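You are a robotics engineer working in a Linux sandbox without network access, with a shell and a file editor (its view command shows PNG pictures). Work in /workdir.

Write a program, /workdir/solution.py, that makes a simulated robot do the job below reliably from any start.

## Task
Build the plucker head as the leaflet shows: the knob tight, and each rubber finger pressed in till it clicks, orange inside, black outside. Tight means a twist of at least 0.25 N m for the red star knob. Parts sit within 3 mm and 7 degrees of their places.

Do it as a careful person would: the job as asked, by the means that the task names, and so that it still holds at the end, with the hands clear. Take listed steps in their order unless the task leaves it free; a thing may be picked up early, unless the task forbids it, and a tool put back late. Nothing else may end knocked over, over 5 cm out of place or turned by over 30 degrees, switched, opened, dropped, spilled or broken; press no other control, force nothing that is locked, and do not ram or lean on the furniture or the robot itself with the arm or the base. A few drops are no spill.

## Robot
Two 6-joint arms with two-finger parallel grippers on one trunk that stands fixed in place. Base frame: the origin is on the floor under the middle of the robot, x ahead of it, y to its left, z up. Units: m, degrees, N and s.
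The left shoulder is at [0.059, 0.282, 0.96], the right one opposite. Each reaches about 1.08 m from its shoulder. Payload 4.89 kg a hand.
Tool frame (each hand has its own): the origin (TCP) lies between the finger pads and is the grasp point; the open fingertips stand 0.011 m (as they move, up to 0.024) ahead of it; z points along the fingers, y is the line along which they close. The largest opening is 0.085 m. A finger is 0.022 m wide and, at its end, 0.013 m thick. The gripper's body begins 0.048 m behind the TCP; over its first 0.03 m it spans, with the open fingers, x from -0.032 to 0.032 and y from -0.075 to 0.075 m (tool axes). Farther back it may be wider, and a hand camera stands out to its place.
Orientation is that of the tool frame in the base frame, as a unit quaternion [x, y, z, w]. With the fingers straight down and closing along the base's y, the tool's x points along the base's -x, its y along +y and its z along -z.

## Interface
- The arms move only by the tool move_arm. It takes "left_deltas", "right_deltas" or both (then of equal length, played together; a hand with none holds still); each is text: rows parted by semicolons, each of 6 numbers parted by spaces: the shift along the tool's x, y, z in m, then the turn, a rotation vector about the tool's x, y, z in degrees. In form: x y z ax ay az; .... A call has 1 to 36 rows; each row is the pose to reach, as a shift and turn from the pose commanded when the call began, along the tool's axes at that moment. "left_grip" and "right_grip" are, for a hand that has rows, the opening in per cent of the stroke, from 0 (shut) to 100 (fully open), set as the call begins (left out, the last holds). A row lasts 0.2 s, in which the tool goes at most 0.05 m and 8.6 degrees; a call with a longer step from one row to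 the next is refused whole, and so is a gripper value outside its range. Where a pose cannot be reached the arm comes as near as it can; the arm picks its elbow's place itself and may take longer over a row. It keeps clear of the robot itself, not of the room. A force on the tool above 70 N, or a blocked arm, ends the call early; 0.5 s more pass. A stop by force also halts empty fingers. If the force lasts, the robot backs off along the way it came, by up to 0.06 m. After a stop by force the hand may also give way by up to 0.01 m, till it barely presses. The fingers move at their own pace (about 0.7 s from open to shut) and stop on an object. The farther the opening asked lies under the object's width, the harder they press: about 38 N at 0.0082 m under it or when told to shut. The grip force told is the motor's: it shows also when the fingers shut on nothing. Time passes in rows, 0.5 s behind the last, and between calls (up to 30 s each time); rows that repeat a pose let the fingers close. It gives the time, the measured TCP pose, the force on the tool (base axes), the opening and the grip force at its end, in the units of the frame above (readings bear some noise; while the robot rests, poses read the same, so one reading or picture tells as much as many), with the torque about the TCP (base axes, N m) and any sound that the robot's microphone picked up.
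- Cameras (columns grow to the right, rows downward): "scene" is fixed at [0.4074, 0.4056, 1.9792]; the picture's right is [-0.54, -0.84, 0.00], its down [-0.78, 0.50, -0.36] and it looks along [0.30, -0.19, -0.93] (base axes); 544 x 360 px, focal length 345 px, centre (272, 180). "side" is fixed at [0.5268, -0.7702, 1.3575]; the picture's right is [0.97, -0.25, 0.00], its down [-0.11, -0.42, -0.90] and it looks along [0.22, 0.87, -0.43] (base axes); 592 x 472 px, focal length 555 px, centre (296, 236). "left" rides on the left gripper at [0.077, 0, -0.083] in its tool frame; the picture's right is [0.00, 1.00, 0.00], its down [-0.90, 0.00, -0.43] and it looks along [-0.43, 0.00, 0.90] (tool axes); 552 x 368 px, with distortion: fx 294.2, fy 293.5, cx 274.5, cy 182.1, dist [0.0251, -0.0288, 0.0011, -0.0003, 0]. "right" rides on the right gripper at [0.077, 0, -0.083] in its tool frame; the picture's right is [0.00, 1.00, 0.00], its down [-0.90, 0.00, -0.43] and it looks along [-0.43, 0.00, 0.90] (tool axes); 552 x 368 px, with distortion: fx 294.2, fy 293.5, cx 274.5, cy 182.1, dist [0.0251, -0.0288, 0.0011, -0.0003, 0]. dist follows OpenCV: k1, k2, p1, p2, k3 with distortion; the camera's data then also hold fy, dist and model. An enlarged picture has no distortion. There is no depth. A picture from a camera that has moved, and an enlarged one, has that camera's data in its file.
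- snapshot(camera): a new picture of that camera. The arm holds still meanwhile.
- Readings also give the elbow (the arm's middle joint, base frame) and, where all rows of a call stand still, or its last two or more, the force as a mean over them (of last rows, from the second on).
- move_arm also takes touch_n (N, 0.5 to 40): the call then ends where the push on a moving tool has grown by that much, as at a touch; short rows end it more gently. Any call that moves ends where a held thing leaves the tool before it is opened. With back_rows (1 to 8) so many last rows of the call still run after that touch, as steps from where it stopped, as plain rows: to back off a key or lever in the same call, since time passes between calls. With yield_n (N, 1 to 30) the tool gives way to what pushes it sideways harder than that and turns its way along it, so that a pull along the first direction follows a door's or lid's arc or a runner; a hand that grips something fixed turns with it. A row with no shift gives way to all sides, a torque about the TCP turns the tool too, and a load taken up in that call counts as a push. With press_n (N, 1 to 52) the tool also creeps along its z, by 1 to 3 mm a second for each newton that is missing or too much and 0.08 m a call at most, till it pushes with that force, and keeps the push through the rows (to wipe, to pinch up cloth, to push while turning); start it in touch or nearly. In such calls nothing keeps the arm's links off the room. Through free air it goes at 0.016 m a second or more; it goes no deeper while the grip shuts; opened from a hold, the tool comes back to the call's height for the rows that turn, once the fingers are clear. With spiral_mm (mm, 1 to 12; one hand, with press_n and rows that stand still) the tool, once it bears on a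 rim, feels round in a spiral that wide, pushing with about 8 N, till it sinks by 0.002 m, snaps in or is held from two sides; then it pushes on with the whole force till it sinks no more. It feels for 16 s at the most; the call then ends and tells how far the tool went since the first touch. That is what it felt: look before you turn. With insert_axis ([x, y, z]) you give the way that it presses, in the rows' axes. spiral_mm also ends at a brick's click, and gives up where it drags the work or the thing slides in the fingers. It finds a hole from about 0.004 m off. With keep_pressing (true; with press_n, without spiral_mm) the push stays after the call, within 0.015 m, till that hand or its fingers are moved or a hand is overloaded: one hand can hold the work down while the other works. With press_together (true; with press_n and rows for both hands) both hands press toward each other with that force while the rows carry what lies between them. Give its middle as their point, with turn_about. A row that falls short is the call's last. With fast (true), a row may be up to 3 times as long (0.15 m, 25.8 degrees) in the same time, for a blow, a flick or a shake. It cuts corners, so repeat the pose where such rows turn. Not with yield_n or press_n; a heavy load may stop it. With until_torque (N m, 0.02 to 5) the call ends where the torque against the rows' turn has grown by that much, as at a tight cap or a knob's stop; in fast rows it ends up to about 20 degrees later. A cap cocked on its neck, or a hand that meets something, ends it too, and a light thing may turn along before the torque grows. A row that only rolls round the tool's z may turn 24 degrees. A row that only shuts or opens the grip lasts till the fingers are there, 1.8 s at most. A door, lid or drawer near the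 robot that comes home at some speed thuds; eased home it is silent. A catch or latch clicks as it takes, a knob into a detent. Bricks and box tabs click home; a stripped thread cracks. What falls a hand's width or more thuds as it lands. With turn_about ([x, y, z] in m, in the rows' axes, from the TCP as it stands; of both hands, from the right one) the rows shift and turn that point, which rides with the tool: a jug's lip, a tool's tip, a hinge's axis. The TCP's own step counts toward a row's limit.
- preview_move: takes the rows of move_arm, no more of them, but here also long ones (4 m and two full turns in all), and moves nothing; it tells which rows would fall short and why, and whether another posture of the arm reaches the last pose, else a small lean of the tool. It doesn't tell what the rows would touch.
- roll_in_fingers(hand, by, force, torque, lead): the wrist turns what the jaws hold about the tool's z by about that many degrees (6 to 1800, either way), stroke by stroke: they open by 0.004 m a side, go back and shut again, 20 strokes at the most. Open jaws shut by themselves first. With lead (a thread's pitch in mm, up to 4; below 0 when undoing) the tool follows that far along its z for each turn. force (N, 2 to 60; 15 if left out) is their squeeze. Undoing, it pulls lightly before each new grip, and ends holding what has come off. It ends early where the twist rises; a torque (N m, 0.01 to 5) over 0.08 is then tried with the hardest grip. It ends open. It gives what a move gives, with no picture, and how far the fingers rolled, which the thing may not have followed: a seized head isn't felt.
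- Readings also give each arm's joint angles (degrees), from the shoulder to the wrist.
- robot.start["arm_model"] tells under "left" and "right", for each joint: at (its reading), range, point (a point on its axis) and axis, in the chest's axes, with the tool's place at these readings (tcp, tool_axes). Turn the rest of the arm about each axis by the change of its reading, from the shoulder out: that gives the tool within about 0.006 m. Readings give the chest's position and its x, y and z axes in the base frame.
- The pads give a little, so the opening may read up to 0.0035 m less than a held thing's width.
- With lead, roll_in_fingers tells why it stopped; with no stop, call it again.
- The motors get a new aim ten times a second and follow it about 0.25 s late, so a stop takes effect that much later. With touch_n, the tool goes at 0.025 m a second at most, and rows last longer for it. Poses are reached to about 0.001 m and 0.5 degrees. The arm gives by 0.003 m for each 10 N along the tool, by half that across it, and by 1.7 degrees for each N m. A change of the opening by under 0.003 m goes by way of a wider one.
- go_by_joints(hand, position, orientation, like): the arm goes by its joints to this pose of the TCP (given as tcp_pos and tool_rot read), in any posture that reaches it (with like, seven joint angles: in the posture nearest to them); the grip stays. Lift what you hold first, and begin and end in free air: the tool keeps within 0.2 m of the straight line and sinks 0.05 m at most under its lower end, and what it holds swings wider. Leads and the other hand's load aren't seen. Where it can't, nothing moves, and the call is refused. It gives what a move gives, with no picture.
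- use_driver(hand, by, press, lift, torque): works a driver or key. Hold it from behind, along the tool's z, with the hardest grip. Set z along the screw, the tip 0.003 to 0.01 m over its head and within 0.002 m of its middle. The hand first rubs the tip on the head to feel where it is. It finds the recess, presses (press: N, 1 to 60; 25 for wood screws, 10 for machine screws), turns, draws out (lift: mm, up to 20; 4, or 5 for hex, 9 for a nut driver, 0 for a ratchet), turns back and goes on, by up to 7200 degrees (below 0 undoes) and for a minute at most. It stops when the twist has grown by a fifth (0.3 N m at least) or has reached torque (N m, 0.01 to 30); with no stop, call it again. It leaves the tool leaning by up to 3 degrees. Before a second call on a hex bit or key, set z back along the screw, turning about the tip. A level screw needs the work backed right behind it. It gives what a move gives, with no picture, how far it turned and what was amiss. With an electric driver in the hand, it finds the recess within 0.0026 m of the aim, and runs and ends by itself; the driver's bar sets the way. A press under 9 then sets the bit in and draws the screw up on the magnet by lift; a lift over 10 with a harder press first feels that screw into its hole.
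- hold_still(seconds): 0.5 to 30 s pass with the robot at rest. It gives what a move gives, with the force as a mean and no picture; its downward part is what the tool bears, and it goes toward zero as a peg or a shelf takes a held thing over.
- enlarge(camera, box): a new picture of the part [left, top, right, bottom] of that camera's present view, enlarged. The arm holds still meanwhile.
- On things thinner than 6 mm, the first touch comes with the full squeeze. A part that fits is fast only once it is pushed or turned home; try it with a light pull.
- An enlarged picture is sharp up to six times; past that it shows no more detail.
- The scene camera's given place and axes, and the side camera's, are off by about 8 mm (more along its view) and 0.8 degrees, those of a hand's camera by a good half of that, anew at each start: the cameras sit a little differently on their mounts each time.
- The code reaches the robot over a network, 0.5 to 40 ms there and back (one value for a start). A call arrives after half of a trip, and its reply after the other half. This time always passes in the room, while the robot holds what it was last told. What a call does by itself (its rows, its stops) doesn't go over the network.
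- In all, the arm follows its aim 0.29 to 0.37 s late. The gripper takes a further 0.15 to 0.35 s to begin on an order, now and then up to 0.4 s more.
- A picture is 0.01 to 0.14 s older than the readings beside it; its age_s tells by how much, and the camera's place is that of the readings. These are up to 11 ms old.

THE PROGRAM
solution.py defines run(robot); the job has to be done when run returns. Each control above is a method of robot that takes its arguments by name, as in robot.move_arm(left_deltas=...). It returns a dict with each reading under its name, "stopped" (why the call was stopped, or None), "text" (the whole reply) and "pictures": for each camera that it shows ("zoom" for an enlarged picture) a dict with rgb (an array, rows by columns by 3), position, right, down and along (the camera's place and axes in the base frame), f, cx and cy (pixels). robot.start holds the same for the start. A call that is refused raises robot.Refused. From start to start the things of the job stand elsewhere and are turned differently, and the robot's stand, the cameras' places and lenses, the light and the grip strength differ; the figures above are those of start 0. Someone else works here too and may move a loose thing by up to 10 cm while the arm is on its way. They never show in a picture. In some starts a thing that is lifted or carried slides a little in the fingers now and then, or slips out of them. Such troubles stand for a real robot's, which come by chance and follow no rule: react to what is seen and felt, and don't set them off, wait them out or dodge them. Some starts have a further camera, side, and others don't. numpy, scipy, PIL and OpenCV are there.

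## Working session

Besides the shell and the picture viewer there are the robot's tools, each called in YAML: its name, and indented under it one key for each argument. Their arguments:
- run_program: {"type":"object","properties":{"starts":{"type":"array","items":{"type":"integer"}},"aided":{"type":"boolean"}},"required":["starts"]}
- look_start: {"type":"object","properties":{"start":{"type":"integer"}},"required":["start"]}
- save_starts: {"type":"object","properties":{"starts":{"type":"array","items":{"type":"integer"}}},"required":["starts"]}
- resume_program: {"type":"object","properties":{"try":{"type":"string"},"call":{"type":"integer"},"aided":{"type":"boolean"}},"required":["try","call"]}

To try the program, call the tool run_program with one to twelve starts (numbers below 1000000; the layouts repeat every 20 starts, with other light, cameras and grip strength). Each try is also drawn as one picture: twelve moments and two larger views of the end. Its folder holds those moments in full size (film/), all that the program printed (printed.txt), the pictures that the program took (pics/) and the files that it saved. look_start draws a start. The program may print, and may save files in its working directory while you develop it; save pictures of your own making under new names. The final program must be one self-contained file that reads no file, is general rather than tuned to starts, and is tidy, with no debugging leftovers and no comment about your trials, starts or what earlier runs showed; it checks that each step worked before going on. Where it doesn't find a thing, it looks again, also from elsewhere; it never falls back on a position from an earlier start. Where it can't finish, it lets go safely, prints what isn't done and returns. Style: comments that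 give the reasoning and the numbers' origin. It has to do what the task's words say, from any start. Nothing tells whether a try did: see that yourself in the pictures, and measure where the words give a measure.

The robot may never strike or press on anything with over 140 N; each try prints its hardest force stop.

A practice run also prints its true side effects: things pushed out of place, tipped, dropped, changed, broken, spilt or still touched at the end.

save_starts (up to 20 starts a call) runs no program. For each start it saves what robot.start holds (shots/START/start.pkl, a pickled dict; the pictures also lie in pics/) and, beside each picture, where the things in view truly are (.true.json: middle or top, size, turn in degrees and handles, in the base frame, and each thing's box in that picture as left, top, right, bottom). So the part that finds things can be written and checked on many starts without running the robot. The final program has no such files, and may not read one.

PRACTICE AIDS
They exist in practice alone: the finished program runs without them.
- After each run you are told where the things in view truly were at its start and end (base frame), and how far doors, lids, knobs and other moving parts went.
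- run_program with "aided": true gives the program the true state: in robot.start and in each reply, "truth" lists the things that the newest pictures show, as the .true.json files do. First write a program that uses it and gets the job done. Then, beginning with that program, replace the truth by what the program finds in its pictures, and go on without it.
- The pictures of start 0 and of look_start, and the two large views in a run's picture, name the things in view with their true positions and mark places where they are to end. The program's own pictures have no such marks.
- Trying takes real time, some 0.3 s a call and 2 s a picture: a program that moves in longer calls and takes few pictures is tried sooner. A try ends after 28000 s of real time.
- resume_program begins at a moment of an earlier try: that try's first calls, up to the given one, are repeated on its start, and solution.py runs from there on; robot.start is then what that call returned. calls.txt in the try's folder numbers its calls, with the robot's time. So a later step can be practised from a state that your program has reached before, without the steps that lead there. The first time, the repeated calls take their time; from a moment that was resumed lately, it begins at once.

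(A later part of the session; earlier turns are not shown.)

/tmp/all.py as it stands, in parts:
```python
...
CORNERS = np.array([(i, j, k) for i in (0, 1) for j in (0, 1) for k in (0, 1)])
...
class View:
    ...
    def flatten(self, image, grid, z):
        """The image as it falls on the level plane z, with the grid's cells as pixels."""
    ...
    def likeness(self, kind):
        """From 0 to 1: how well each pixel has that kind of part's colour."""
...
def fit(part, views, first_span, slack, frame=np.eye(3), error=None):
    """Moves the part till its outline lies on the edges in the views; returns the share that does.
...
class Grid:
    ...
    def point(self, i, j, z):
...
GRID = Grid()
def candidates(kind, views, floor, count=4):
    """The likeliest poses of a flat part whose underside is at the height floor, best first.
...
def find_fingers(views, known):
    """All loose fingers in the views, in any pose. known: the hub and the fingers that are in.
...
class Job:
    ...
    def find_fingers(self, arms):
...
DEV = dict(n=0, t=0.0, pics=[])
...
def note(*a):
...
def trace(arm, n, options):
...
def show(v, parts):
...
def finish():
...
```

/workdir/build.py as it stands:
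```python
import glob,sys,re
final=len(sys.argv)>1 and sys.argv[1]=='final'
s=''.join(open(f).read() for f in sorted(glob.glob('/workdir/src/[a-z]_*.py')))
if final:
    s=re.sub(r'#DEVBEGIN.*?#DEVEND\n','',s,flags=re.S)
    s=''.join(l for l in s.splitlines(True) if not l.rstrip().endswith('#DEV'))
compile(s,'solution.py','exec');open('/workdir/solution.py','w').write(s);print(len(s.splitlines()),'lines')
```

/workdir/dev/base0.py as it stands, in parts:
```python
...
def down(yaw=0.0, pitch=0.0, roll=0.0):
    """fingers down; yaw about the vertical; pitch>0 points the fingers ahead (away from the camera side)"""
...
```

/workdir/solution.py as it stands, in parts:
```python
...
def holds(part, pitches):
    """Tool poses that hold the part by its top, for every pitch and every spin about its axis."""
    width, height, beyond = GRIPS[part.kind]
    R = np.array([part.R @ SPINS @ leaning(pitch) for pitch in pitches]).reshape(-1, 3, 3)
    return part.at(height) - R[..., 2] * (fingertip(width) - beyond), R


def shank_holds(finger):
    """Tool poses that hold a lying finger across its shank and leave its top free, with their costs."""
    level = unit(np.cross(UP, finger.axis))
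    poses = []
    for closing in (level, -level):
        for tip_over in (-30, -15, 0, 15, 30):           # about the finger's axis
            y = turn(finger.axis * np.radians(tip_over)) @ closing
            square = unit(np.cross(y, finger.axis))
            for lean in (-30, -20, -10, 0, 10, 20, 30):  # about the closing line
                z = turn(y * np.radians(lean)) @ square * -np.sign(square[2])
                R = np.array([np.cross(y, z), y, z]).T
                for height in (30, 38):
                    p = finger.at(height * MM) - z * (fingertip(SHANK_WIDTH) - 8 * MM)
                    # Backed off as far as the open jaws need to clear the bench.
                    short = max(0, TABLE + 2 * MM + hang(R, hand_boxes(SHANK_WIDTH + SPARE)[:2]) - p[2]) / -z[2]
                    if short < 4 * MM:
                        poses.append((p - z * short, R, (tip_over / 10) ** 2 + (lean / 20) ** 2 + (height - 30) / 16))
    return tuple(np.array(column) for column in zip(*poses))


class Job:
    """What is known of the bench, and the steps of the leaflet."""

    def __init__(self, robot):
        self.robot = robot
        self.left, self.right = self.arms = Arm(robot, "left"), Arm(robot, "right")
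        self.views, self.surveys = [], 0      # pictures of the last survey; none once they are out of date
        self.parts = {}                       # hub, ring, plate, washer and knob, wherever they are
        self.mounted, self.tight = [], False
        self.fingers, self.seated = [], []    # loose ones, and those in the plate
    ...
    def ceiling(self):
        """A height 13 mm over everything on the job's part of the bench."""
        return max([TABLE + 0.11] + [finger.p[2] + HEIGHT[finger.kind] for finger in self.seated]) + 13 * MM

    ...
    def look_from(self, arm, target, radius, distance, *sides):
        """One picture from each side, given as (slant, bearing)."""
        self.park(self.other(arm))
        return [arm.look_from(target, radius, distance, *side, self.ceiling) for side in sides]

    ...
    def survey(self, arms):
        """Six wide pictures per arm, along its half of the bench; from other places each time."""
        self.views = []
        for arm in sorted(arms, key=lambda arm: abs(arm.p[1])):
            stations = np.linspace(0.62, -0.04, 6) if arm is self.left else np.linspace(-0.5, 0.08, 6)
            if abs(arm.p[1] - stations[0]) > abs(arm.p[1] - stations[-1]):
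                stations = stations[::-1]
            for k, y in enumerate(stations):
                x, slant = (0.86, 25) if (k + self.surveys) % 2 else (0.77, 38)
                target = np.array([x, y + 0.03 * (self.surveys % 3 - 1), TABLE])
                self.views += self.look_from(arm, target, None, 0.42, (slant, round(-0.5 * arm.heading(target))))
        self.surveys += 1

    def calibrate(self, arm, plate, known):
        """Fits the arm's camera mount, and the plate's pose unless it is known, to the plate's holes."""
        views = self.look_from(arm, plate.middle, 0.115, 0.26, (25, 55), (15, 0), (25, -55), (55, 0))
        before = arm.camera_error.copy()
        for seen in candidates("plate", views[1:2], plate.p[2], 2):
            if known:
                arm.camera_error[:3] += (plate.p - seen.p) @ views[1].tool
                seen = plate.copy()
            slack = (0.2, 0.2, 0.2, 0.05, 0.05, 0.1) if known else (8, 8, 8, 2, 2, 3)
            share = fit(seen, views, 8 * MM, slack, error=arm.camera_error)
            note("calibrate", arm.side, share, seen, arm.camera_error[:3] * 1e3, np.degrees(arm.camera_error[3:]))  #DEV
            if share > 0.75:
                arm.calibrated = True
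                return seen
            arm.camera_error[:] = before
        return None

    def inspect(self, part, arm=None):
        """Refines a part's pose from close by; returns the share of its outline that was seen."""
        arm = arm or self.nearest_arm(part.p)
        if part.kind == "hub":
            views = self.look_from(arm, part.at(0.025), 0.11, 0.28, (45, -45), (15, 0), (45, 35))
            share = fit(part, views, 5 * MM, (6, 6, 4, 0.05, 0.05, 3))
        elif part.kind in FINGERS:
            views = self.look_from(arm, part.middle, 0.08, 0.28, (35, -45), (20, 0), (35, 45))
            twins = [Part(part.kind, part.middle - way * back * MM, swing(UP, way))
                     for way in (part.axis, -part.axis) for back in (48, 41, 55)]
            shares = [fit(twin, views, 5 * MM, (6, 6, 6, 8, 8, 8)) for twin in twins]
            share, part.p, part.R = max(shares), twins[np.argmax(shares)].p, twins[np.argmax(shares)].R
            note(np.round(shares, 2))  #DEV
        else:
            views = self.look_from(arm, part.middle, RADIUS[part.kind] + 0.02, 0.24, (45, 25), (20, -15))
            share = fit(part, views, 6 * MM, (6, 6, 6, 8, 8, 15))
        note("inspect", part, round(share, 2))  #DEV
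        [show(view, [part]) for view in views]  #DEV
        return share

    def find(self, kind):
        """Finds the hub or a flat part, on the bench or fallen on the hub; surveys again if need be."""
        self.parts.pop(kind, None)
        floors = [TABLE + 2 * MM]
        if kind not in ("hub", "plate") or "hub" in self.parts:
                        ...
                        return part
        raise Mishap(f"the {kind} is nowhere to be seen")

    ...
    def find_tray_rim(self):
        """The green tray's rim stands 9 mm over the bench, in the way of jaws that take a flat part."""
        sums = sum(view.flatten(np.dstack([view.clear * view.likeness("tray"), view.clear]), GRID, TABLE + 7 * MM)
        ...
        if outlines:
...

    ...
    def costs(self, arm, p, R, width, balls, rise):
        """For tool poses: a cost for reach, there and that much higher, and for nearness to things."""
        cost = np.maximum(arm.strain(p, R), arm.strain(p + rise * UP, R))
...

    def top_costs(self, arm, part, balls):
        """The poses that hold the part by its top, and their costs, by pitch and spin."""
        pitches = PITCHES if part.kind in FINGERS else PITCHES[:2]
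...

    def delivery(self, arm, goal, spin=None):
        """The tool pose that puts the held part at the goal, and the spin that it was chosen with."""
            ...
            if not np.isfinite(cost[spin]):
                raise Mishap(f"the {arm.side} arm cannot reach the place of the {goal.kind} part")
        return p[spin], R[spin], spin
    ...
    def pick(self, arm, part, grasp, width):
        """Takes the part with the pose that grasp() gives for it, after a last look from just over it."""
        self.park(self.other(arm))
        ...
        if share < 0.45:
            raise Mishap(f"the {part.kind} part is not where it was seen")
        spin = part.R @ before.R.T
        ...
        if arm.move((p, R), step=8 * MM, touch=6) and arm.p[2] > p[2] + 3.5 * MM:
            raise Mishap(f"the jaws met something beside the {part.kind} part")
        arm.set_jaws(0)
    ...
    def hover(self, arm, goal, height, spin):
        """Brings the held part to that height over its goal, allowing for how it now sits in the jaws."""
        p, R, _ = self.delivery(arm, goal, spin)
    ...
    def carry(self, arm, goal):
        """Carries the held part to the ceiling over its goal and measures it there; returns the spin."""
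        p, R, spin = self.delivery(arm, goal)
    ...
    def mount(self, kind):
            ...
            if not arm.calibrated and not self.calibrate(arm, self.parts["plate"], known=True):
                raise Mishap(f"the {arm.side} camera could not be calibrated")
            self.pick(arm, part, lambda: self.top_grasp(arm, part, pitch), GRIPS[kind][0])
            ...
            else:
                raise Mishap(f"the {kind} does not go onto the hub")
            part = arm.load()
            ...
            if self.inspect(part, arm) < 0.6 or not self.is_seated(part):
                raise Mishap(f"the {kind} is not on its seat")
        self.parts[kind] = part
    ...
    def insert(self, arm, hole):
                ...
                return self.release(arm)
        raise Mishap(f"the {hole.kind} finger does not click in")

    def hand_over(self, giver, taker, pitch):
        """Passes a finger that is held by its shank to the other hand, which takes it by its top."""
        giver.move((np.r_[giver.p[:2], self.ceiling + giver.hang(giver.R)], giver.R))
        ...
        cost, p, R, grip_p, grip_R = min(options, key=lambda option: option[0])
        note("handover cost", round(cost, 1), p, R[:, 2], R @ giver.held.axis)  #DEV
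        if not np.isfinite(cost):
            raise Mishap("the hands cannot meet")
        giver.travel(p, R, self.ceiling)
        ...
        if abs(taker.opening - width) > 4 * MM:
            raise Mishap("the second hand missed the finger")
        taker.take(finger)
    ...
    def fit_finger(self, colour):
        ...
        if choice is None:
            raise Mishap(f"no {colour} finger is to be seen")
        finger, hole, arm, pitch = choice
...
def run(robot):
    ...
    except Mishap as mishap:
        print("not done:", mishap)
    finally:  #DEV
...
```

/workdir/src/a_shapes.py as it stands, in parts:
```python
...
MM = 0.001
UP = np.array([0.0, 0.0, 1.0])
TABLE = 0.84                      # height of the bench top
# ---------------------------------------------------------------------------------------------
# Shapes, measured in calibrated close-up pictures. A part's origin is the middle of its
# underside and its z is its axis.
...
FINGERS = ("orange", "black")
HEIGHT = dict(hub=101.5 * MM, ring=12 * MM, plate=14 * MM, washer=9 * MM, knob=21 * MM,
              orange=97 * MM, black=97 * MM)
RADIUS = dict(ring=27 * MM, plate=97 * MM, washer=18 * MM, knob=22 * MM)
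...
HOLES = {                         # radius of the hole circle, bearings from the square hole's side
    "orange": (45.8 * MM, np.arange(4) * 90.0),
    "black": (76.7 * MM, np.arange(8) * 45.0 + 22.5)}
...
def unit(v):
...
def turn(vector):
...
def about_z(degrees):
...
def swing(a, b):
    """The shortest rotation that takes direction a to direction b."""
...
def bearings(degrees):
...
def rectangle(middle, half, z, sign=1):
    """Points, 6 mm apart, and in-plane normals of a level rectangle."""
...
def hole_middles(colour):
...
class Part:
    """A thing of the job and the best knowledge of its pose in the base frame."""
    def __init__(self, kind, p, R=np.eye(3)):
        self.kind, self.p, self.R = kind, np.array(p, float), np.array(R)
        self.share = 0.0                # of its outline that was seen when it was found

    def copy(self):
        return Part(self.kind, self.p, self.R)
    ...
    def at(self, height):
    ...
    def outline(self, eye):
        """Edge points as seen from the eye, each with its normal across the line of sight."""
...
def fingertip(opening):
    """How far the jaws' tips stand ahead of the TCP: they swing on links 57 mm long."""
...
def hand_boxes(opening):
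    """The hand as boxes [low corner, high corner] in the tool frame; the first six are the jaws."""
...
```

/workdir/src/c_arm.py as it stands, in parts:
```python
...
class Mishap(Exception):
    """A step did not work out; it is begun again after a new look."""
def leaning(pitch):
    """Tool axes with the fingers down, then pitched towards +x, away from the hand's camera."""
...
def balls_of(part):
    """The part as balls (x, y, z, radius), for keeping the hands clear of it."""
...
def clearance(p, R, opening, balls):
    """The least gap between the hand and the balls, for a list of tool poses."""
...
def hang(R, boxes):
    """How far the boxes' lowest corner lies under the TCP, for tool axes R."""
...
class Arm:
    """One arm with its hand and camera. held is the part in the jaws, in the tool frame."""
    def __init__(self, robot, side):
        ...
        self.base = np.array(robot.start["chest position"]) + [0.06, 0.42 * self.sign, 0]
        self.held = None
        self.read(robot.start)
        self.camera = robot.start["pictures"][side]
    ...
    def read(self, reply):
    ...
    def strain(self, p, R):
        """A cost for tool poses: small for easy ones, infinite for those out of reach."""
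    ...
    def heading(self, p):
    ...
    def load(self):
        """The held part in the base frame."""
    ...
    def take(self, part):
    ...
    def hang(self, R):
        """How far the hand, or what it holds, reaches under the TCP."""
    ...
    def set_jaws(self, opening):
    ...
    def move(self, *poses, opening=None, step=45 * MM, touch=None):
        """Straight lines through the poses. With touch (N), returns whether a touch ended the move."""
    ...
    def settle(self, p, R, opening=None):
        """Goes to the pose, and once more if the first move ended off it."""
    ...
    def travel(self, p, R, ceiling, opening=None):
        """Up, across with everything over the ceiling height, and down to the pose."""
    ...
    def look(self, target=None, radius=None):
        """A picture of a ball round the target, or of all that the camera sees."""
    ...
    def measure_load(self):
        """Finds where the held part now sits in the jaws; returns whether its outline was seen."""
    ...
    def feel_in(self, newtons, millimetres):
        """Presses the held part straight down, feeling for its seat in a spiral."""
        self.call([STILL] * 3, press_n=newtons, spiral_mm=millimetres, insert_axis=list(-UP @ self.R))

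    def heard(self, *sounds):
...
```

```bash
cd /workdir && cp -r src src_v1 && cat > src/d_job.py <<'EOF'
# ---------------------------------------------------------------------------------------------
# The job
# ---------------------------------------------------------------------------------------------
# Per part: its width in the jaws, the height on it where the pads bear, and how far their tips go
# beyond that. The tips stay 2.5 mm or more over whatever the part rests on.
GRIPS = dict(ring=(54, 6, 3), plate=(42, 22, 5), washer=(36, 4.5, 2), knob=(43, 14, 6.5),
             orange=(19, 82, 14), black=(19, 82, 14))
GRIPS = {kind: np.array(values) * MM for kind, values in GRIPS.items()}
SHANK_WIDTH = 22 * MM
SPARE = 15 * MM                   # the jaws come down this much wider than the part
PLATE_WEIGHT = 3.6                # N; the other parts weigh less than the force readings' noise
# Per part, over the hub's underside: where its hole meets the first close fit, and its seat.
STACK = dict(ring=(47 * MM, 35.5 * MM), plate=(75 * MM, 48.5 * MM), washer=(101.5 * MM, 78.5 * MM),
             knob=(101.5 * MM, 95 * MM))
KNOB_HOME = 88 * MM               # the knob's underside when it is screwed down on the washer
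KNOB_TORQUE = 0.4                 # N m: well over the 0.25 that counts as tight
THREAD_PITCH = 1.25               # mm, of the M8 stud
STUB = 12 * MM                    # how deep a finger goes into the plate
PITCHES = np.arange(0, 46, 7.5)   # leans of the hand on an upright finger: a leaning hand reaches farther
SPINS = np.array([about_z(yaw) for yaw in np.arange(0, 360, 7.5)])
UPRIGHT = 12                      # degrees; a finger that tilts more would have toppled
RELAY = 25                        # the cost of standing a finger down for the other arm
NOTHING = np.zeros((0, 4))


def holds(part, pitches):
    """Tool poses that hold the part by its top, for every pitch and every spin about its axis."""
    width, height, beyond = GRIPS[part.kind]
    R = np.array([part.R @ SPINS @ leaning(pitch) for pitch in pitches]).reshape(-1, 3, 3)
    return part.at(height) - R[..., 2] * (fingertip(width) - beyond), R


def shank_holds(finger):
    """Tool poses that hold a lying finger across its shank and leave its top free, with their costs."""
    level = unit(np.cross(UP, finger.axis))
    poses = []
    for closing in (level, -level):
        for tip_over in (-30, -15, 0, 15, 30):           # about the finger's axis
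            y = turn(finger.axis * np.radians(tip_over)) @ closing
            square = unit(np.cross(y, finger.axis))
            for lean in (-30, -20, -10, 0, 10, 20, 30):  # about the closing line
                z = turn(y * np.radians(lean)) @ square * -np.sign(square[2])
                R = np.array([np.cross(y, z), y, z]).T
                for height in (30, 38):
                    p = finger.at(height * MM) - z * (fingertip(SHANK_WIDTH) - 8 * MM)
                    # Backed off as far as the open jaws need to clear the bench.
                    short = max(0, TABLE + 2 * MM + hang(R, hand_boxes(SHANK_WIDTH + SPARE)[:2]) - p[2]) / -z[2]
                    if short < 4 * MM:
                        poses.append((p - z * short, R, (tip_over / 10) ** 2 + (lean / 20) ** 2 + (height - 30) / 16))
    return tuple(np.array(column) for column in zip(*poses))


class Job:
    """What is known of the bench, and the steps of the leaflet."""

    def __init__(self, robot):
        self.robot = robot
        self.left, self.right = self.arms = Arm(robot, "left"), Arm(robot, "right")
        self.views, self.surveys = [], 0      # pictures of the last survey; none once they are out of date
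        self.parts = {}                       # hub, ring, plate, washer and knob, wherever they are
        self.mounted, self.tight = [], False
        self.fingers, self.seated = [], []    # loose ones, and those in the plate
        self.tray_rim = NOTHING
        self.misses = []                      # tool poses at which a grasp has failed

    # ---- moving about ------------------------------------------------------------------------
    @property
    def ceiling(self):
        """A height 13 mm over everything on the job's part of the bench."""
        return max([TABLE + 0.11] + [finger.p[2] + HEIGHT[finger.kind] for finger in self.seated]) + 13 * MM

    def park(self, arm):
        p = np.array([0.45, 0.55 * arm.sign, TABLE + 0.31])
        if np.linalg.norm(arm.p - p) > 0.03:
            arm.travel(p, leaning(0), self.ceiling)

    def other(self, arm):
        return self.right if arm is self.left else self.left

    def look_from(self, arm, target, radius, distance, *sides):
        """One picture from each side, given as (slant, bearing)."""
        self.park(self.other(arm))
        return [arm.look_from(target, radius, distance, *side, self.ceiling) for side in sides]

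    def nearest_arm(self, p):
        return min((arm for arm in self.arms if arm.calibrated or arm is self.left),
                   key=lambda arm: np.linalg.norm(p - arm.base))

    # ---- finding things ----------------------------------------------------------------------
    def survey(self, arms):
        """Six wide pictures per arm, along its half of the bench; from other places each time."""
        self.views = []
        for arm in sorted(arms, key=lambda arm: abs(arm.p[1])):
            stations = np.linspace(0.62, -0.04, 6) if arm is self.left else np.linspace(-0.5, 0.08, 6)
            if abs(arm.p[1] - stations[0]) > abs(arm.p[1] - stations[-1]):
                stations = stations[::-1]
            for k, y in enumerate(stations):
                x, slant = (0.86, 25) if (k + self.surveys) % 2 else (0.77, 38)
                target = np.array([x, y + 0.03 * (self.surveys % 3 - 1), TABLE])
                self.views += self.look_from(arm, target, None, 0.42, (slant, round(-0.5 * arm.heading(target))))
        self.surveys += 1

    def calibrate(self, arm, plate, known):
        """Fits the arm's camera mount, and the plate's pose unless it is known, to the plate's holes."""
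        views = self.look_from(arm, plate.middle, 0.115, 0.26, (25, 55), (15, 0), (25, -55), (55, 0))
        before = arm.camera_error.copy()
        for seen in candidates("plate", views[1:2], plate.p[2], 2):
            if known:
                arm.camera_error[:3] += (plate.p - seen.p) @ views[1].tool
                seen = plate.copy()
            slack = (0.2, 0.2, 0.2, 0.05, 0.05, 0.1) if known else (8, 8, 8, 2, 2, 3)
            share = fit(seen, views, 8 * MM, slack, error=arm.camera_error)
            note("calibrate", arm.side, share, seen, arm.camera_error[:3] * 1e3, np.degrees(arm.camera_error[3:]))  #DEV
            [show(view, [seen]) for view in views]  #DEV
            if share > 0.75:
                arm.calibrated = True
                return seen
            arm.camera_error[:] = before
        return None

    def make_ready(self, arm):
        """The right camera is calibrated on the plate as the left one has measured it."""
        if not arm.calibrated:
            self.inspect(self.parts["plate"], self.left)
            if not self.calibrate(arm, self.parts["plate"], known=True):
                raise Mishap(f"the {arm.side} camera could not be calibrated")

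    def inspect(self, part, arm=None):
        """Refines a part's pose from close by; returns the share of its outline that was seen."""
        arm = arm or self.nearest_arm(part.p)
        if part.kind == "hub":
            views = self.look_from(arm, part.at(0.025), 0.11, 0.28, (45, -45), (15, 0), (45, 35))
            part.share = fit(part, views, 5 * MM, (6, 6, 4, 0.05, 0.05, 3))
        elif part.kind in FINGERS:
            views = self.look_from(arm, part.middle, 0.08, 0.28, (35, -45), (20, 0), (35, 45))
            twins = [Part(part.kind, part.middle - way * back * MM, swing(UP, way))
                     for way in (part.axis, -part.axis) for back in (48, 41, 55)]
            shares = [fit(twin, views, 5 * MM, (6, 6, 6, 8, 8, 8)) for twin in twins]
            part.share, part.p, part.R = max(shares), twins[np.argmax(shares)].p, twins[np.argmax(shares)].R
            note(np.round(shares, 2))  #DEV
        else:
            views = self.look_from(arm, part.middle, RADIUS[part.kind] + 0.02, 0.24, (45, 25), (20, -15))
            part.share = fit(part, views, 6 * MM, (6, 6, 6, 8, 8, 15))
        note("inspect", part, round(part.share, 2))  #DEV
        [show(view, [part]) for view in views]  #DEV
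        return part.share

    def find(self, kind):
        """Finds the hub or a flat part, on the bench or fallen on the hub; surveys again if need be."""
        floors = [TABLE + height * MM for height in ((2,) if kind == "hub" else (2, 16, 36, 62, 80))]
        for attempt in range(3):
            if attempt:
                self.survey(self.arms if self.left.calibrated else [self.left])
            for floor in floors:
                for part in candidates(kind, self.views, floor, 3):
                    if not self.left.calibrated:        # the plate is sought first, for this purpose
                        part = self.calibrate(self.left, part, known=False)
                        found = part is not None
                    else:
                        slack = (6, 6, 6, 0.05, 0.05, 3) if kind == "hub" else (6, 6, 8, 6, 6, 15)
                        rough = fit(part, self.views, 6 * MM, slack)
                        note("rough", part, round(rough, 2))  #DEV
                        found = rough > 0.5 and self.inspect(part) > (0.55 if kind == "hub" else 0.65)
                    if found:
                        return part
        raise Mishap(f"the {kind} is nowhere to be seen")

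    def find_tray_rim(self):
        """The green tray's rim stands 9 mm over the bench, in the way of jaws that take a flat part."""
        sums = sum(view.flatten(np.dstack([view.clear * view.likeness("tray"), view.clear]), GRID, TABLE + 7 * MM)
                   for view in self.views)
        green = cv2.morphologyEx(np.uint8(sums[..., 0] > 0.5 * sums[..., 1] + 0.2), cv2.MORPH_OPEN, np.ones((3, 3)))
        outlines = cv2.findContours(green, cv2.RETR_EXTERNAL, cv2.CHAIN_APPROX_NONE)[0]
        if outlines:
            middle, size, angle = cv2.minAreaRect(max(outlines, key=cv2.contourArea))
            rim = rectangle(0.0, np.array(size) * GRID.cell / 2 - 3 * MM, 0)[:, :3] @ about_z(90 - angle).T
            self.tray_rim = np.c_[GRID.point(*middle[::-1], TABLE + 4.5 * MM) + rim, np.full(len(rim), 4.5 * MM)]
            note("tray", GRID.point(*middle[::-1], 0) * 1e3, np.array(size) * 2.5, angle)  #DEV

    def take_stock(self):
        """Finds whatever is still loose, unless the last survey still holds."""
        if self.views:
            return
        self.survey([arm for arm in self.arms if arm.calibrated or arm is self.left])
        for kind in ("plate", "hub", "ring", "washer", "knob"):
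            if kind not in self.mounted:
                self.parts[kind] = self.find(kind)
        self.mounted = self.mounted or ["hub"]          # the leaflet's step 1: it is bolted down already
        self.find_tray_rim()
        found = sorted(find_fingers(self.views, [self.parts["hub"]] + self.seated), key=lambda f: -f.share)
        # Shadows and the leaflet's drawings pass for fingers now and then, but with less of their outline.
        self.fingers = []
        for colour in FINGERS:
            missing = len(HOLES[colour][1]) - sum(finger.kind == colour for finger in self.seated)
            self.fingers += [f for f in found if f.kind == colour and (self.tight or f.share > 0.6)][:missing]
        note("fingers", *["\n      %s %.2f %s" % (f, f.share, f in self.fingers) for f in found])  #DEV
        [show(view, self.fingers) for view in self.views]  #DEV

    # ---- choosing how to hold ----------------------------------------------------------------
    def obstacles(self, without=None, more=()):
        things = list(self.parts.values()) + self.fingers + self.seated + list(more)
        return np.vstack([self.tray_rim] + [balls_of(thing) for thing in things if thing is not without])

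    def costs(self, arm, p, R, width, balls, rise):
        """For tool poses: a cost for reach, there and that much higher, and for nearness to things."""
        cost = np.maximum(arm.strain(p, R), arm.strain(p + rise * UP, R))
        boxes = hand_boxes(width + SPARE)
        cost[p[:, 2] - hang(R, boxes[6:]) < TABLE + 0.028] = np.inf                 # the rack is 18 mm high
        cost += (np.maximum(TABLE + 2 * MM - p[:, 2] + hang(R, boxes[:2]), 0) / MM) ** 2
        for missed_p, missed_R in self.misses:
            cost += 8 * (np.linalg.norm(p - missed_p, axis=1) < 0.02) * (np.abs(R[..., 1] @ missed_R[:, 1]) > 0.94)
        good = np.isfinite(cost)
        if good.any():
            gap = clearance(p[good], R[good], width + SPARE, balls)
            cost[good] += (np.maximum(10 * MM - gap, 0) / (3 * MM)) ** 2 + 30 * (gap < 0.5 * MM)
        return cost

    def top_costs(self, arm, part, balls):
        """The poses that hold the part by its top, and their costs, by pitch and spin."""
        pitches = PITCHES if part.kind in FINGERS else PITCHES[:2]
        p, R = holds(part, pitches)
        cost = self.costs(arm, p, R, GRIPS[part.kind][0], balls, self.ceiling - part.p[2])
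        cost = cost.reshape(len(pitches), -1) + (pitches[:, None] / (20 if part.kind in FINGERS else 3)) ** 2 / 2
        return p.reshape(*cost.shape, 3), R.reshape(*cost.shape, 3, 3), cost

    def top_grasp(self, arm, part, pitch):
        p, R, cost = self.top_costs(arm, part, self.obstacles(without=part))
        best = pitch, cost[pitch].argmin()
        return cost[best], p[best], R[best]

    def shank_grasp(self, arm, finger, more=()):
        p, R, cost = shank_holds(finger)
        cost = cost + self.costs(arm, p, R, SHANK_WIDTH, self.obstacles(finger, more), self.ceiling - TABLE)
        return cost.min(), p[cost.argmin()], R[cost.argmin()]

    def deliveries(self, arm, goal):
        """The tool poses that put the held part at the goal, one for each spin that the goal allows."""
        if goal.kind == "plate":        # the square drive leaves four ways
            R = goal.R @ SPINS[::len(SPINS) // 4] @ arm.held.R.T
        else:
            x = unit(np.cross([0, 1, 0], arm.held.axis))
            R = SPINS @ np.array([-x, np.cross(arm.held.axis, -x), arm.held.axis])
        return goal.p - R @ arm.held.p, R

    def delivery_costs(self, arm, goal):
        # The stack lies under the jaws' tips by the way that its parts are held.
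        balls = np.vstack([NOTHING, *map(balls_of, self.fingers)]) if goal.kind in STACK else self.obstacles()
        return self.costs(arm, *self.deliveries(arm, goal), GRIPS[goal.kind][0], balls, self.ceiling - goal.p[2])

    # ---- picking up and setting down ---------------------------------------------------------
    def pick(self, arm, part, grasp, width):
        """Takes the part with the grasp (cost, position, axes), after a last look from just over it."""
        cost, p, R = grasp
        if not np.isfinite(cost):
            raise Mishap(f"the {part.kind} part is out of reach")
        self.park(self.other(arm))
        standing = part.kind in FINGERS and part.tilt < UPRIGHT
        above = max(part.at(HEIGHT[part.kind])[2], part.middle[2] + 0.03) + 12 * MM
        arm.travel(np.r_[p[:2], above + hang(R, hand_boxes(width + SPARE)[:2])], R, self.ceiling, width + SPARE)
        view, before = arm.look(part.middle, RADIUS.get(part.kind, 45 * MM) + 15 * MM), part.copy()
        share = fit(part, [view], 5 * MM, (4, 4, 1, 0.5, 0.5, 0.5) if standing else (3, 3, 1, 2, 2, 3))
        note("last look", arm.side, part, round(share, 2), (part.middle - before.middle) * 1e3, "cost", round(cost, 1))  #DEV
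        show(view, [part])  #DEV
        if share < 0.5:
            raise Mishap(f"the {part.kind} part is not where it was seen")
        spin = part.R @ before.R.T
        p, R = part.p + spin @ (p - before.p), spin @ R
        self.misses.append((p, R))      # till the grasp has proved itself
        arm.settle(np.r_[p[:2], arm.p[2]], R)
        if arm.move((p, R), step=8 * MM, touch=6) and arm.p[2] > p[2] + 3.5 * MM:
            raise Mishap(f"the jaws met something beside the {part.kind} part")
        arm.set_jaws(0)
        if not -4 * MM < arm.opening - width < 1.5 * MM:
            raise Mishap(f"the jaws did not close on the {part.kind} part alone")
        arm.take(part)
        arm.held.p[1] -= arm.held.at(GRIPS[part.kind][1] if width != SHANK_WIDTH else 30 * MM)[1]   # now centred
        arm.taken_at = arm.p, arm.R
        self.parts.pop(part.kind, None)
        self.fingers = [finger for finger in self.fingers if finger is not part]
        # 18 mm up frees a finger from the rack, and leaves room to draw it from under the plate's rim.
        lifted = arm.p + 18 * MM * UP
        arm.move((lifted, R), (lifted, R), step=10 * MM)
        if -arm.force[2] > PLATE_WEIGHT * (part.kind == "plate") + 2.5:
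            arm.move((p, R), step=10 * MM)
            arm.held = None
            raise Mishap(f"something came up with the {part.kind} part")
        self.misses.pop()
        if "plate" in self.mounted and part.p[2] < self.parts["plate"].p[2] - 0.02:
            balls = balls_of(part)
            out = (balls[:, :3] - self.parts["plate"].p) * [1, 1, 0]
            under = np.max(RADIUS["plate"] + 8 * MM + balls[:, 3] - np.linalg.norm(out, axis=1))
            if under > 0:
                arm.move((lifted + unit(out.mean(0)) * under, R), step=10 * MM)

    def hover(self, arm, goal, height, spin):
        """Brings the held part to that height over its goal, allowing for how it now sits in the jaws."""
        p, R = self.deliveries(arm, goal)
        arm.settle(p[spin] + height * UP, R[spin])

    def carry(self, arm, goal):
        """Carries the held part to the ceiling over its goal and measures it there; returns the spin."""
        cost = self.delivery_costs(arm, goal)
        spin = cost.argmin()
        note("delivery", arm.side, goal, "cost", round(cost[spin], 1), "spin", spin)  #DEV
        if not np.isfinite(cost[spin]):
            raise Mishap(f"the {arm.side} arm cannot reach the place of the {goal.kind} part")
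        p, R = self.deliveries(arm, goal)
        arm.travel(p[spin] + (self.ceiling - goal.p[2]) * UP, R[spin], self.ceiling)
        arm.measure_load()
        self.hover(arm, goal, self.ceiling - goal.p[2] - 5 * MM, spin)
        return spin

    def lower(self, arm, goal):
        """Lowers the held part till it touches; returns how far over the goal it then is."""
        arm.move((arm.p + (goal.p[2] - 2 * MM - arm.load().p[2]) * UP, arm.R), step=4 * MM, touch=3)
        return arm.load().p[2] - goal.p[2]

    def release(self, arm):
        arm.set_jaws(arm.opening + 12 * MM)
        arm.move((np.r_[arm.p[:2], max(arm.p[2], self.ceiling + arm.hang(arm.R))], arm.R))

    def stand(self, arm, next_arm):
        """Stands the held finger on a free place beside the hub, where next_arm can take it."""
        hub, balls = self.parts["hub"].p, self.obstacles()
        # From the bench's front edge to the leaflet, and from the rack's end into the tray.
        spots = [Part(arm.held.kind, (x, hub[1] + y, TABLE))
                 for x in np.arange(0.66, 0.86, 0.03) for y in np.arange(-0.06, 0.3, 0.03)]
        spots = [spot for spot in spots if np.linalg.norm(spot.p - hub) > 0.14
                 and np.min(np.linalg.norm((balls[:, :3] - spot.p)[:, :2], axis=1) - balls[:, 3]) > 0.025]
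        costs = [self.delivery_costs(arm, spot).min() + self.top_costs(next_arm, spot, balls)[2].min()
                 + 10 * np.linalg.norm(spot.p - hub) for spot in spots]
        for k in np.argsort(costs)[:4]:
            self.hover(arm, spots[k], 15 * MM, self.carry(arm, spots[k]))
            if self.lower(arm, spots[k]) < 6 * MM:      # the tray's floor is 4 mm thick
                finger = Part(arm.held.kind, arm.load().p)
                finger.share = 1.0
                self.release(arm)
                self.fingers.append(finger)
                return finger
        raise Mishap("there is no free place for the finger")

    def let_go(self, arm):
        """Frees the hand: a finger that is held by its top is stood up, anything else is put back."""
        if arm.held is not None and arm.taken_at is None:
            self.stand(arm, arm)
            return
        if arm.held is not None:
            p, R = arm.taken_at
            arm.travel(p + 0.03 * UP, R, self.ceiling)
            arm.move((p, R), step=8 * MM, touch=4)
        self.release(arm)

    # ---- steps 2 to 5: the stack on the hub --------------------------------------------------
    def seat_of(self, kind):
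        hub = self.parts["hub"]
        return Part(kind, hub.at(STACK[kind][1]), hub.R)

    def is_seated(self, part):
        off = part.p - self.seat_of(part.kind).p
        low = KNOB_HOME - STACK["knob"][1] if part.kind == "knob" else 0
        return np.hypot(*off[:2]) < 3 * MM and low - 2.5 * MM < off[2] < 2.5 * MM and part.tilt < 6

    def clear_way(self):
        """Moves aside the fingers that stand where the plate is to come down."""
        for finger in list(self.fingers):
            gap = np.linalg.norm((finger.middle - self.parts["hub"].p)[:2]) - RADIUS["plate"] - 11 * MM
            if gap < 6 * MM and finger.tilt < UPRIGHT:
                self.fetch(self.left, finger, self.top_costs(self.left, finger, self.obstacles(finger))[2].min(1).argmin())
                self.stand(self.left, self.left)

    def mount(self, kind):
        self.take_stock()
        part, goal = self.parts[kind], self.seat_of(kind)
        if not self.is_seated(part):
            if kind == "plate":
                self.clear_way()
            options = [(self.top_grasp(arm, part, pitch)[0] + self.top_costs(arm, goal, NOTHING)[2][pitch].min()
                        + 10 * (not arm.calibrated), arm, pitch) for arm in self.arms for pitch in (0, 1)]
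            _, arm, pitch = min(options, key=lambda option: option[0])
            self.make_ready(arm)
            self.pick(arm, part, self.top_grasp(arm, part, pitch), GRIPS[kind][0])
            spin = self.carry(arm, goal)
            for radius in (3, 5):
                self.hover(arm, goal, STACK[kind][0] - STACK[kind][1] + 4 * MM, spin)
                if self.lower(arm, goal) > 1.5 * MM:
                    arm.feel_in(10, radius)
                note("fed", arm.load(), (arm.load().p - goal.p) * 1e3)  #DEV
                if arm.load().p[2] < goal.p[2] + 3.5 * MM:
                    break
                arm.move((arm.p + 4 * MM * UP, arm.R))
                arm.measure_load()
            else:
                raise Mishap(f"the {kind} does not go onto the hub")
            part = arm.load()
            self.release(arm)
            if self.inspect(part, arm) < 0.6 or not self.is_seated(part):
                raise Mishap(f"the {kind} is not on its seat")
        self.parts[kind] = part
        self.mounted.append(kind)

    def tighten(self):
        arm, knob = self.left, self.parts["knob"]
        self.park(self.right)
        p, R = holds(Part("knob", knob.p), [0])
        best = arm.strain(p, R).argmin()
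        arm.travel(p[best] + 0.025 * UP, R[best], self.ceiling, GRIPS["knob"][0] + SPARE)
        arm.settle(p[best], R[best])
        for _ in range(3):
            arm.read(self.robot.roll_in_fingers(hand=arm.side, by=1800, force=20, torque=KNOB_TORQUE, lead=THREAD_PITCH))
            trace(arm, 0, "roll")  #DEV
            if "twist" in arm.reply["text"]:
                break
        self.release(arm)
        self.inspect(knob, arm)
        self.tight = True
        self.views = []

    # ---- steps 6 and 7: the fingers ----------------------------------------------------------
    def free_holes(self, colour):
        plate = self.parts["plate"]
        holes = [Part(colour, plate.at(HEIGHT["plate"] - STUB) + plate.R @ middle) for middle in hole_middles(colour)]
        return [hole for hole in holes if all(np.linalg.norm(hole.p - finger.p) > 0.01 for finger in self.seated)]

    def hand_over(self, giver, taker, pitch):
        """Passes a finger that is held by its shank to the other hand, which takes it by its top."""
        giver.move((np.r_[giver.p[:2], self.ceiling + giver.hang(giver.R)], giver.R))
        giver.measure_load()
        hub, width = self.parts["hub"].p, GRIPS[giver.held.kind][0]
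        corners = hand_boxes(SHANK_WIDTH)[:, CORNERS, range(3)].reshape(-1, 3)
        options = []
        for x, y in ((hub[0] - 0.08, -0.05), (0.66, 0.0)):      # over the bench if both arms reach there
            for rise in (35, 50, 65, 80):
                for bearing in (60, 90, 120):
                    axis = np.cos(np.radians(rise)) * bearings(bearing * taker.sign) + np.sin(np.radians(rise)) * UP
                    middle = np.array([x, y, self.ceiling + 0.085])
                    finger = Part(giver.held.kind, middle - axis * 0.045, swing(UP, axis))
                    R = finger.R @ SPINS @ giver.held.R.T
                    p = finger.p - R @ giver.held.p
                    giving = giver.strain(p, R) + 99 * (p[:, 2] - giver.hang(R) < self.ceiling)
                    q, Q = holds(finger, [pitch])
                    taking = np.maximum(taker.strain(q, Q), taker.strain(q + axis * 0.06, Q))
                    # Each hand is to come from its own side, which keeps the wrists apart.
                    giving += 20 * np.maximum(0.3 + R[:, 1, 2] * giver.sign, 0)
                    k = giving.argmin()
                    balls = np.c_[p[k] + corners @ R[k].T, np.zeros(len(corners))]
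                    taking += (np.maximum(25 * MM - clearance(q, Q, width + SPARE, balls), 0) / (5 * MM)) ** 2
                    j = taking.argmin()
                    options.append((giving[k] + taking[j] + 3 * (y == 0), p[k], R[k], (q[j] - p[k]) @ R[k], R[k].T @ Q[j]))
        cost, p, R, grip_p, grip_R = min(options, key=lambda option: option[0])
        note("handover cost", round(cost, 1), p, R[:, 2], R @ giver.held.axis)  #DEV
        if not np.isfinite(cost):
            raise Mishap("the hands cannot meet")
        giver.travel(p, R, self.ceiling)
        before = giver.held
        giver.measure_load()
        spin = giver.held.R @ before.R.T            # the planned hold follows any slide of the finger
        q, Q = giver.p + giver.R @ (giver.held.p + spin @ (grip_p - before.p)), giver.R @ spin @ grip_R
        finger = giver.load()
        taker.travel(q + finger.axis * 0.06, Q, self.ceiling, width + SPARE)
        taker.settle(q + finger.axis * 0.04, Q)
        show(taker.look(finger.middle, 0.07), [finger])  #DEV
        if not taker.move((q, Q), step=8 * MM, touch=6):
            taker.set_jaws(0)
        if abs(taker.opening - width) > 4 * MM:
            taker.set_jaws(width + SPARE)
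            taker.move((q + finger.axis * 0.06, Q))
            self.park(taker)
            raise Mishap("the second hand missed the finger")
        taker.take(finger)
        giver.set_jaws(SHANK_WIDTH + 20 * MM)
        giver.move((giver.p - giver.R[:, 2] * 0.08, giver.R))
        self.park(giver)

    def fetch(self, arm, finger, pitch):
        """Gets the finger into the arm's hand, held by its top with the pitch of that number."""
        if finger.tilt < UPRIGHT:
            self.pick(arm, finger, self.top_grasp(arm, finger, pitch), GRIPS[finger.kind][0])
        else:
            giver = self.other(arm)
            self.pick(giver, finger, self.shank_grasp(giver, finger), SHANK_WIDTH)
            self.hand_over(giver, arm, PITCHES[pitch])
        arm.taken_at = None

    def fetch_costs(self, finger, holes):
        """By arm and pitch: the cost of fetching the finger once the holes are full."""
        if finger.tilt < UPRIGHT:
            return np.array([self.top_costs(arm, finger, self.obstacles(finger, holes))[2].min(1) for arm in self.arms])
        return np.array([self.shank_grasp(self.other(arm), finger, holes)[0] + (PITCHES / 20) ** 2 for arm in self.arms])

    def choose(self, colour):
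        """The next finger of that colour, its hole, the arm that inserts it, that hand's pitch, and the
        other hand's pitch if that has to bring the finger within reach first.

        Fingers are shared out over the holes at the least total cost, rated as if all other holes
        were full. The pair that would then be hardest goes first, while there is still room."""
        holes = self.free_holes(colour)
        fingers = [finger for finger in self.fingers if finger.kind == colour]
        placing = np.array([[self.top_costs(arm, hole, self.obstacles(hole, holes))[2].min(1) for arm in self.arms]
                            for hole in holes])
        direct = np.array([self.fetch_costs(finger, holes) for finger in fingers])
        relayed = direct[:, ::-1].min(2, keepdims=True) + RELAY
        total = np.minimum(np.minimum(direct, relayed)[:, None] + placing, 500)      # finger, hole, arm, pitch
        least = total.min((2, 3))
        pairs = list(zip(*optimize.linear_sum_assignment(least)))
        note("pairs", [(int(f), int(h), round(float(least[f, h]), 1)) for f, h in pairs])  #DEV
        f, h = max(pairs, key=lambda pair: least[pair] * (least[pair] < 500))
        arm, pitch = np.unravel_index(total[f, h].argmin(), total[f, h].shape)
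        first_pitch = direct[f, 1 - arm].argmin() if relayed[f, arm, 0] < direct[f, arm, pitch] else None
        return fingers[f], holes[h], self.arms[arm], pitch, first_pitch

    def insert(self, arm, hole):
        spin = self.carry(arm, hole)
        for newtons, radius in ((20, 3), (26, 5), (32, 7)):
            self.hover(arm, hole, STUB + 8 * MM, spin)
            arm.measure_load()
            self.hover(arm, hole, STUB + 4 * MM, spin)
            arm.feel_in(newtons, radius)
            note("fed", arm.load(), (arm.load().p - hole.p) * 1e3)  #DEV
            if arm.heard("snap", "click"):
                self.seated.append(hole)
                return self.release(arm)
        raise Mishap(f"the {hole.kind} finger does not click in")

    def fit_finger(self, colour):
        self.make_ready(self.right)
        self.take_stock()
        # A lying finger is measured closely for its grasp, a doubtful one to see whether it is one.
        for finger in list(self.fingers):
            if finger.kind == colour and not finger.inspected and (finger.share < 0.7 or finger.tilt > UPRIGHT):
                finger.inspected = True
                if self.inspect(finger) < 0.6:
                    self.fingers.remove(finger)
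        if not any(finger.kind == colour for finger in self.fingers):
            raise Mishap(f"no {colour} finger is to be seen")
        finger, hole, arm, pitch, first_pitch = self.choose(colour)
        note("CHOICE", finger, "->", hole, arm.side, PITCHES[pitch], first_pitch)  #DEV
        if first_pitch is not None:
            self.fetch(self.other(arm), finger, first_pitch)
            finger = self.stand(self.other(arm), arm)
        self.fetch(arm, finger, pitch)
        self.insert(arm, hole)

    # ---- the whole ---------------------------------------------------------------------------
    def retry(self, step, *arguments, tries=5):
        for attempt in range(tries):
            try:
                if attempt:
                    self.views = []
                    for arm in self.arms:
                        self.let_go(arm)
                return step(*arguments)
            except Mishap as mishap:
                print(mishap)
                note("MISHAP", mishap)  #DEV
        raise Mishap("gave up")

    def build(self):
        for kind in STACK:
            self.retry(self.mount, kind)
        self.retry(self.tighten)
        for colour in FINGERS:
            while self.free_holes(colour):
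                self.retry(self.fit_finger, colour)


def run(robot):
    job = Job(robot)
    DEV["job"] = job  #DEV
    try:
        job.build()
    except Mishap as mishap:
        print("not done:", mishap)
    finally:  #DEV
        finish()  #DEV
    for arm in job.arms:
        job.park(arm)
EOF
python3 - <<'EOF'
import re
p='/workdir/src/a_shapes.py';s=open(p).read()
s=s.replace("""        self.share = 0.0                # of its outline that was seen when it was found
""","""        self.share = 0.0                # of its outline that was seen when it was found
        self.inspected = False
""");open(p,'w').write(s)
p='/workdir/src/c_arm.py';s=open(p).read()
s=s.replace("""        self.held = None
        self.read(robot.start)""","""        self.held, self.taken_at = None, None
        self.read(robot.start)""")
s=s.replace("insert_axis=list(-UP @ self.R))","insert_axis=(-UP @ self.R).round(4).tolist())")
open(p,'w').write(s)
EOF
python3 build.py
```

```text
1317 lines
```

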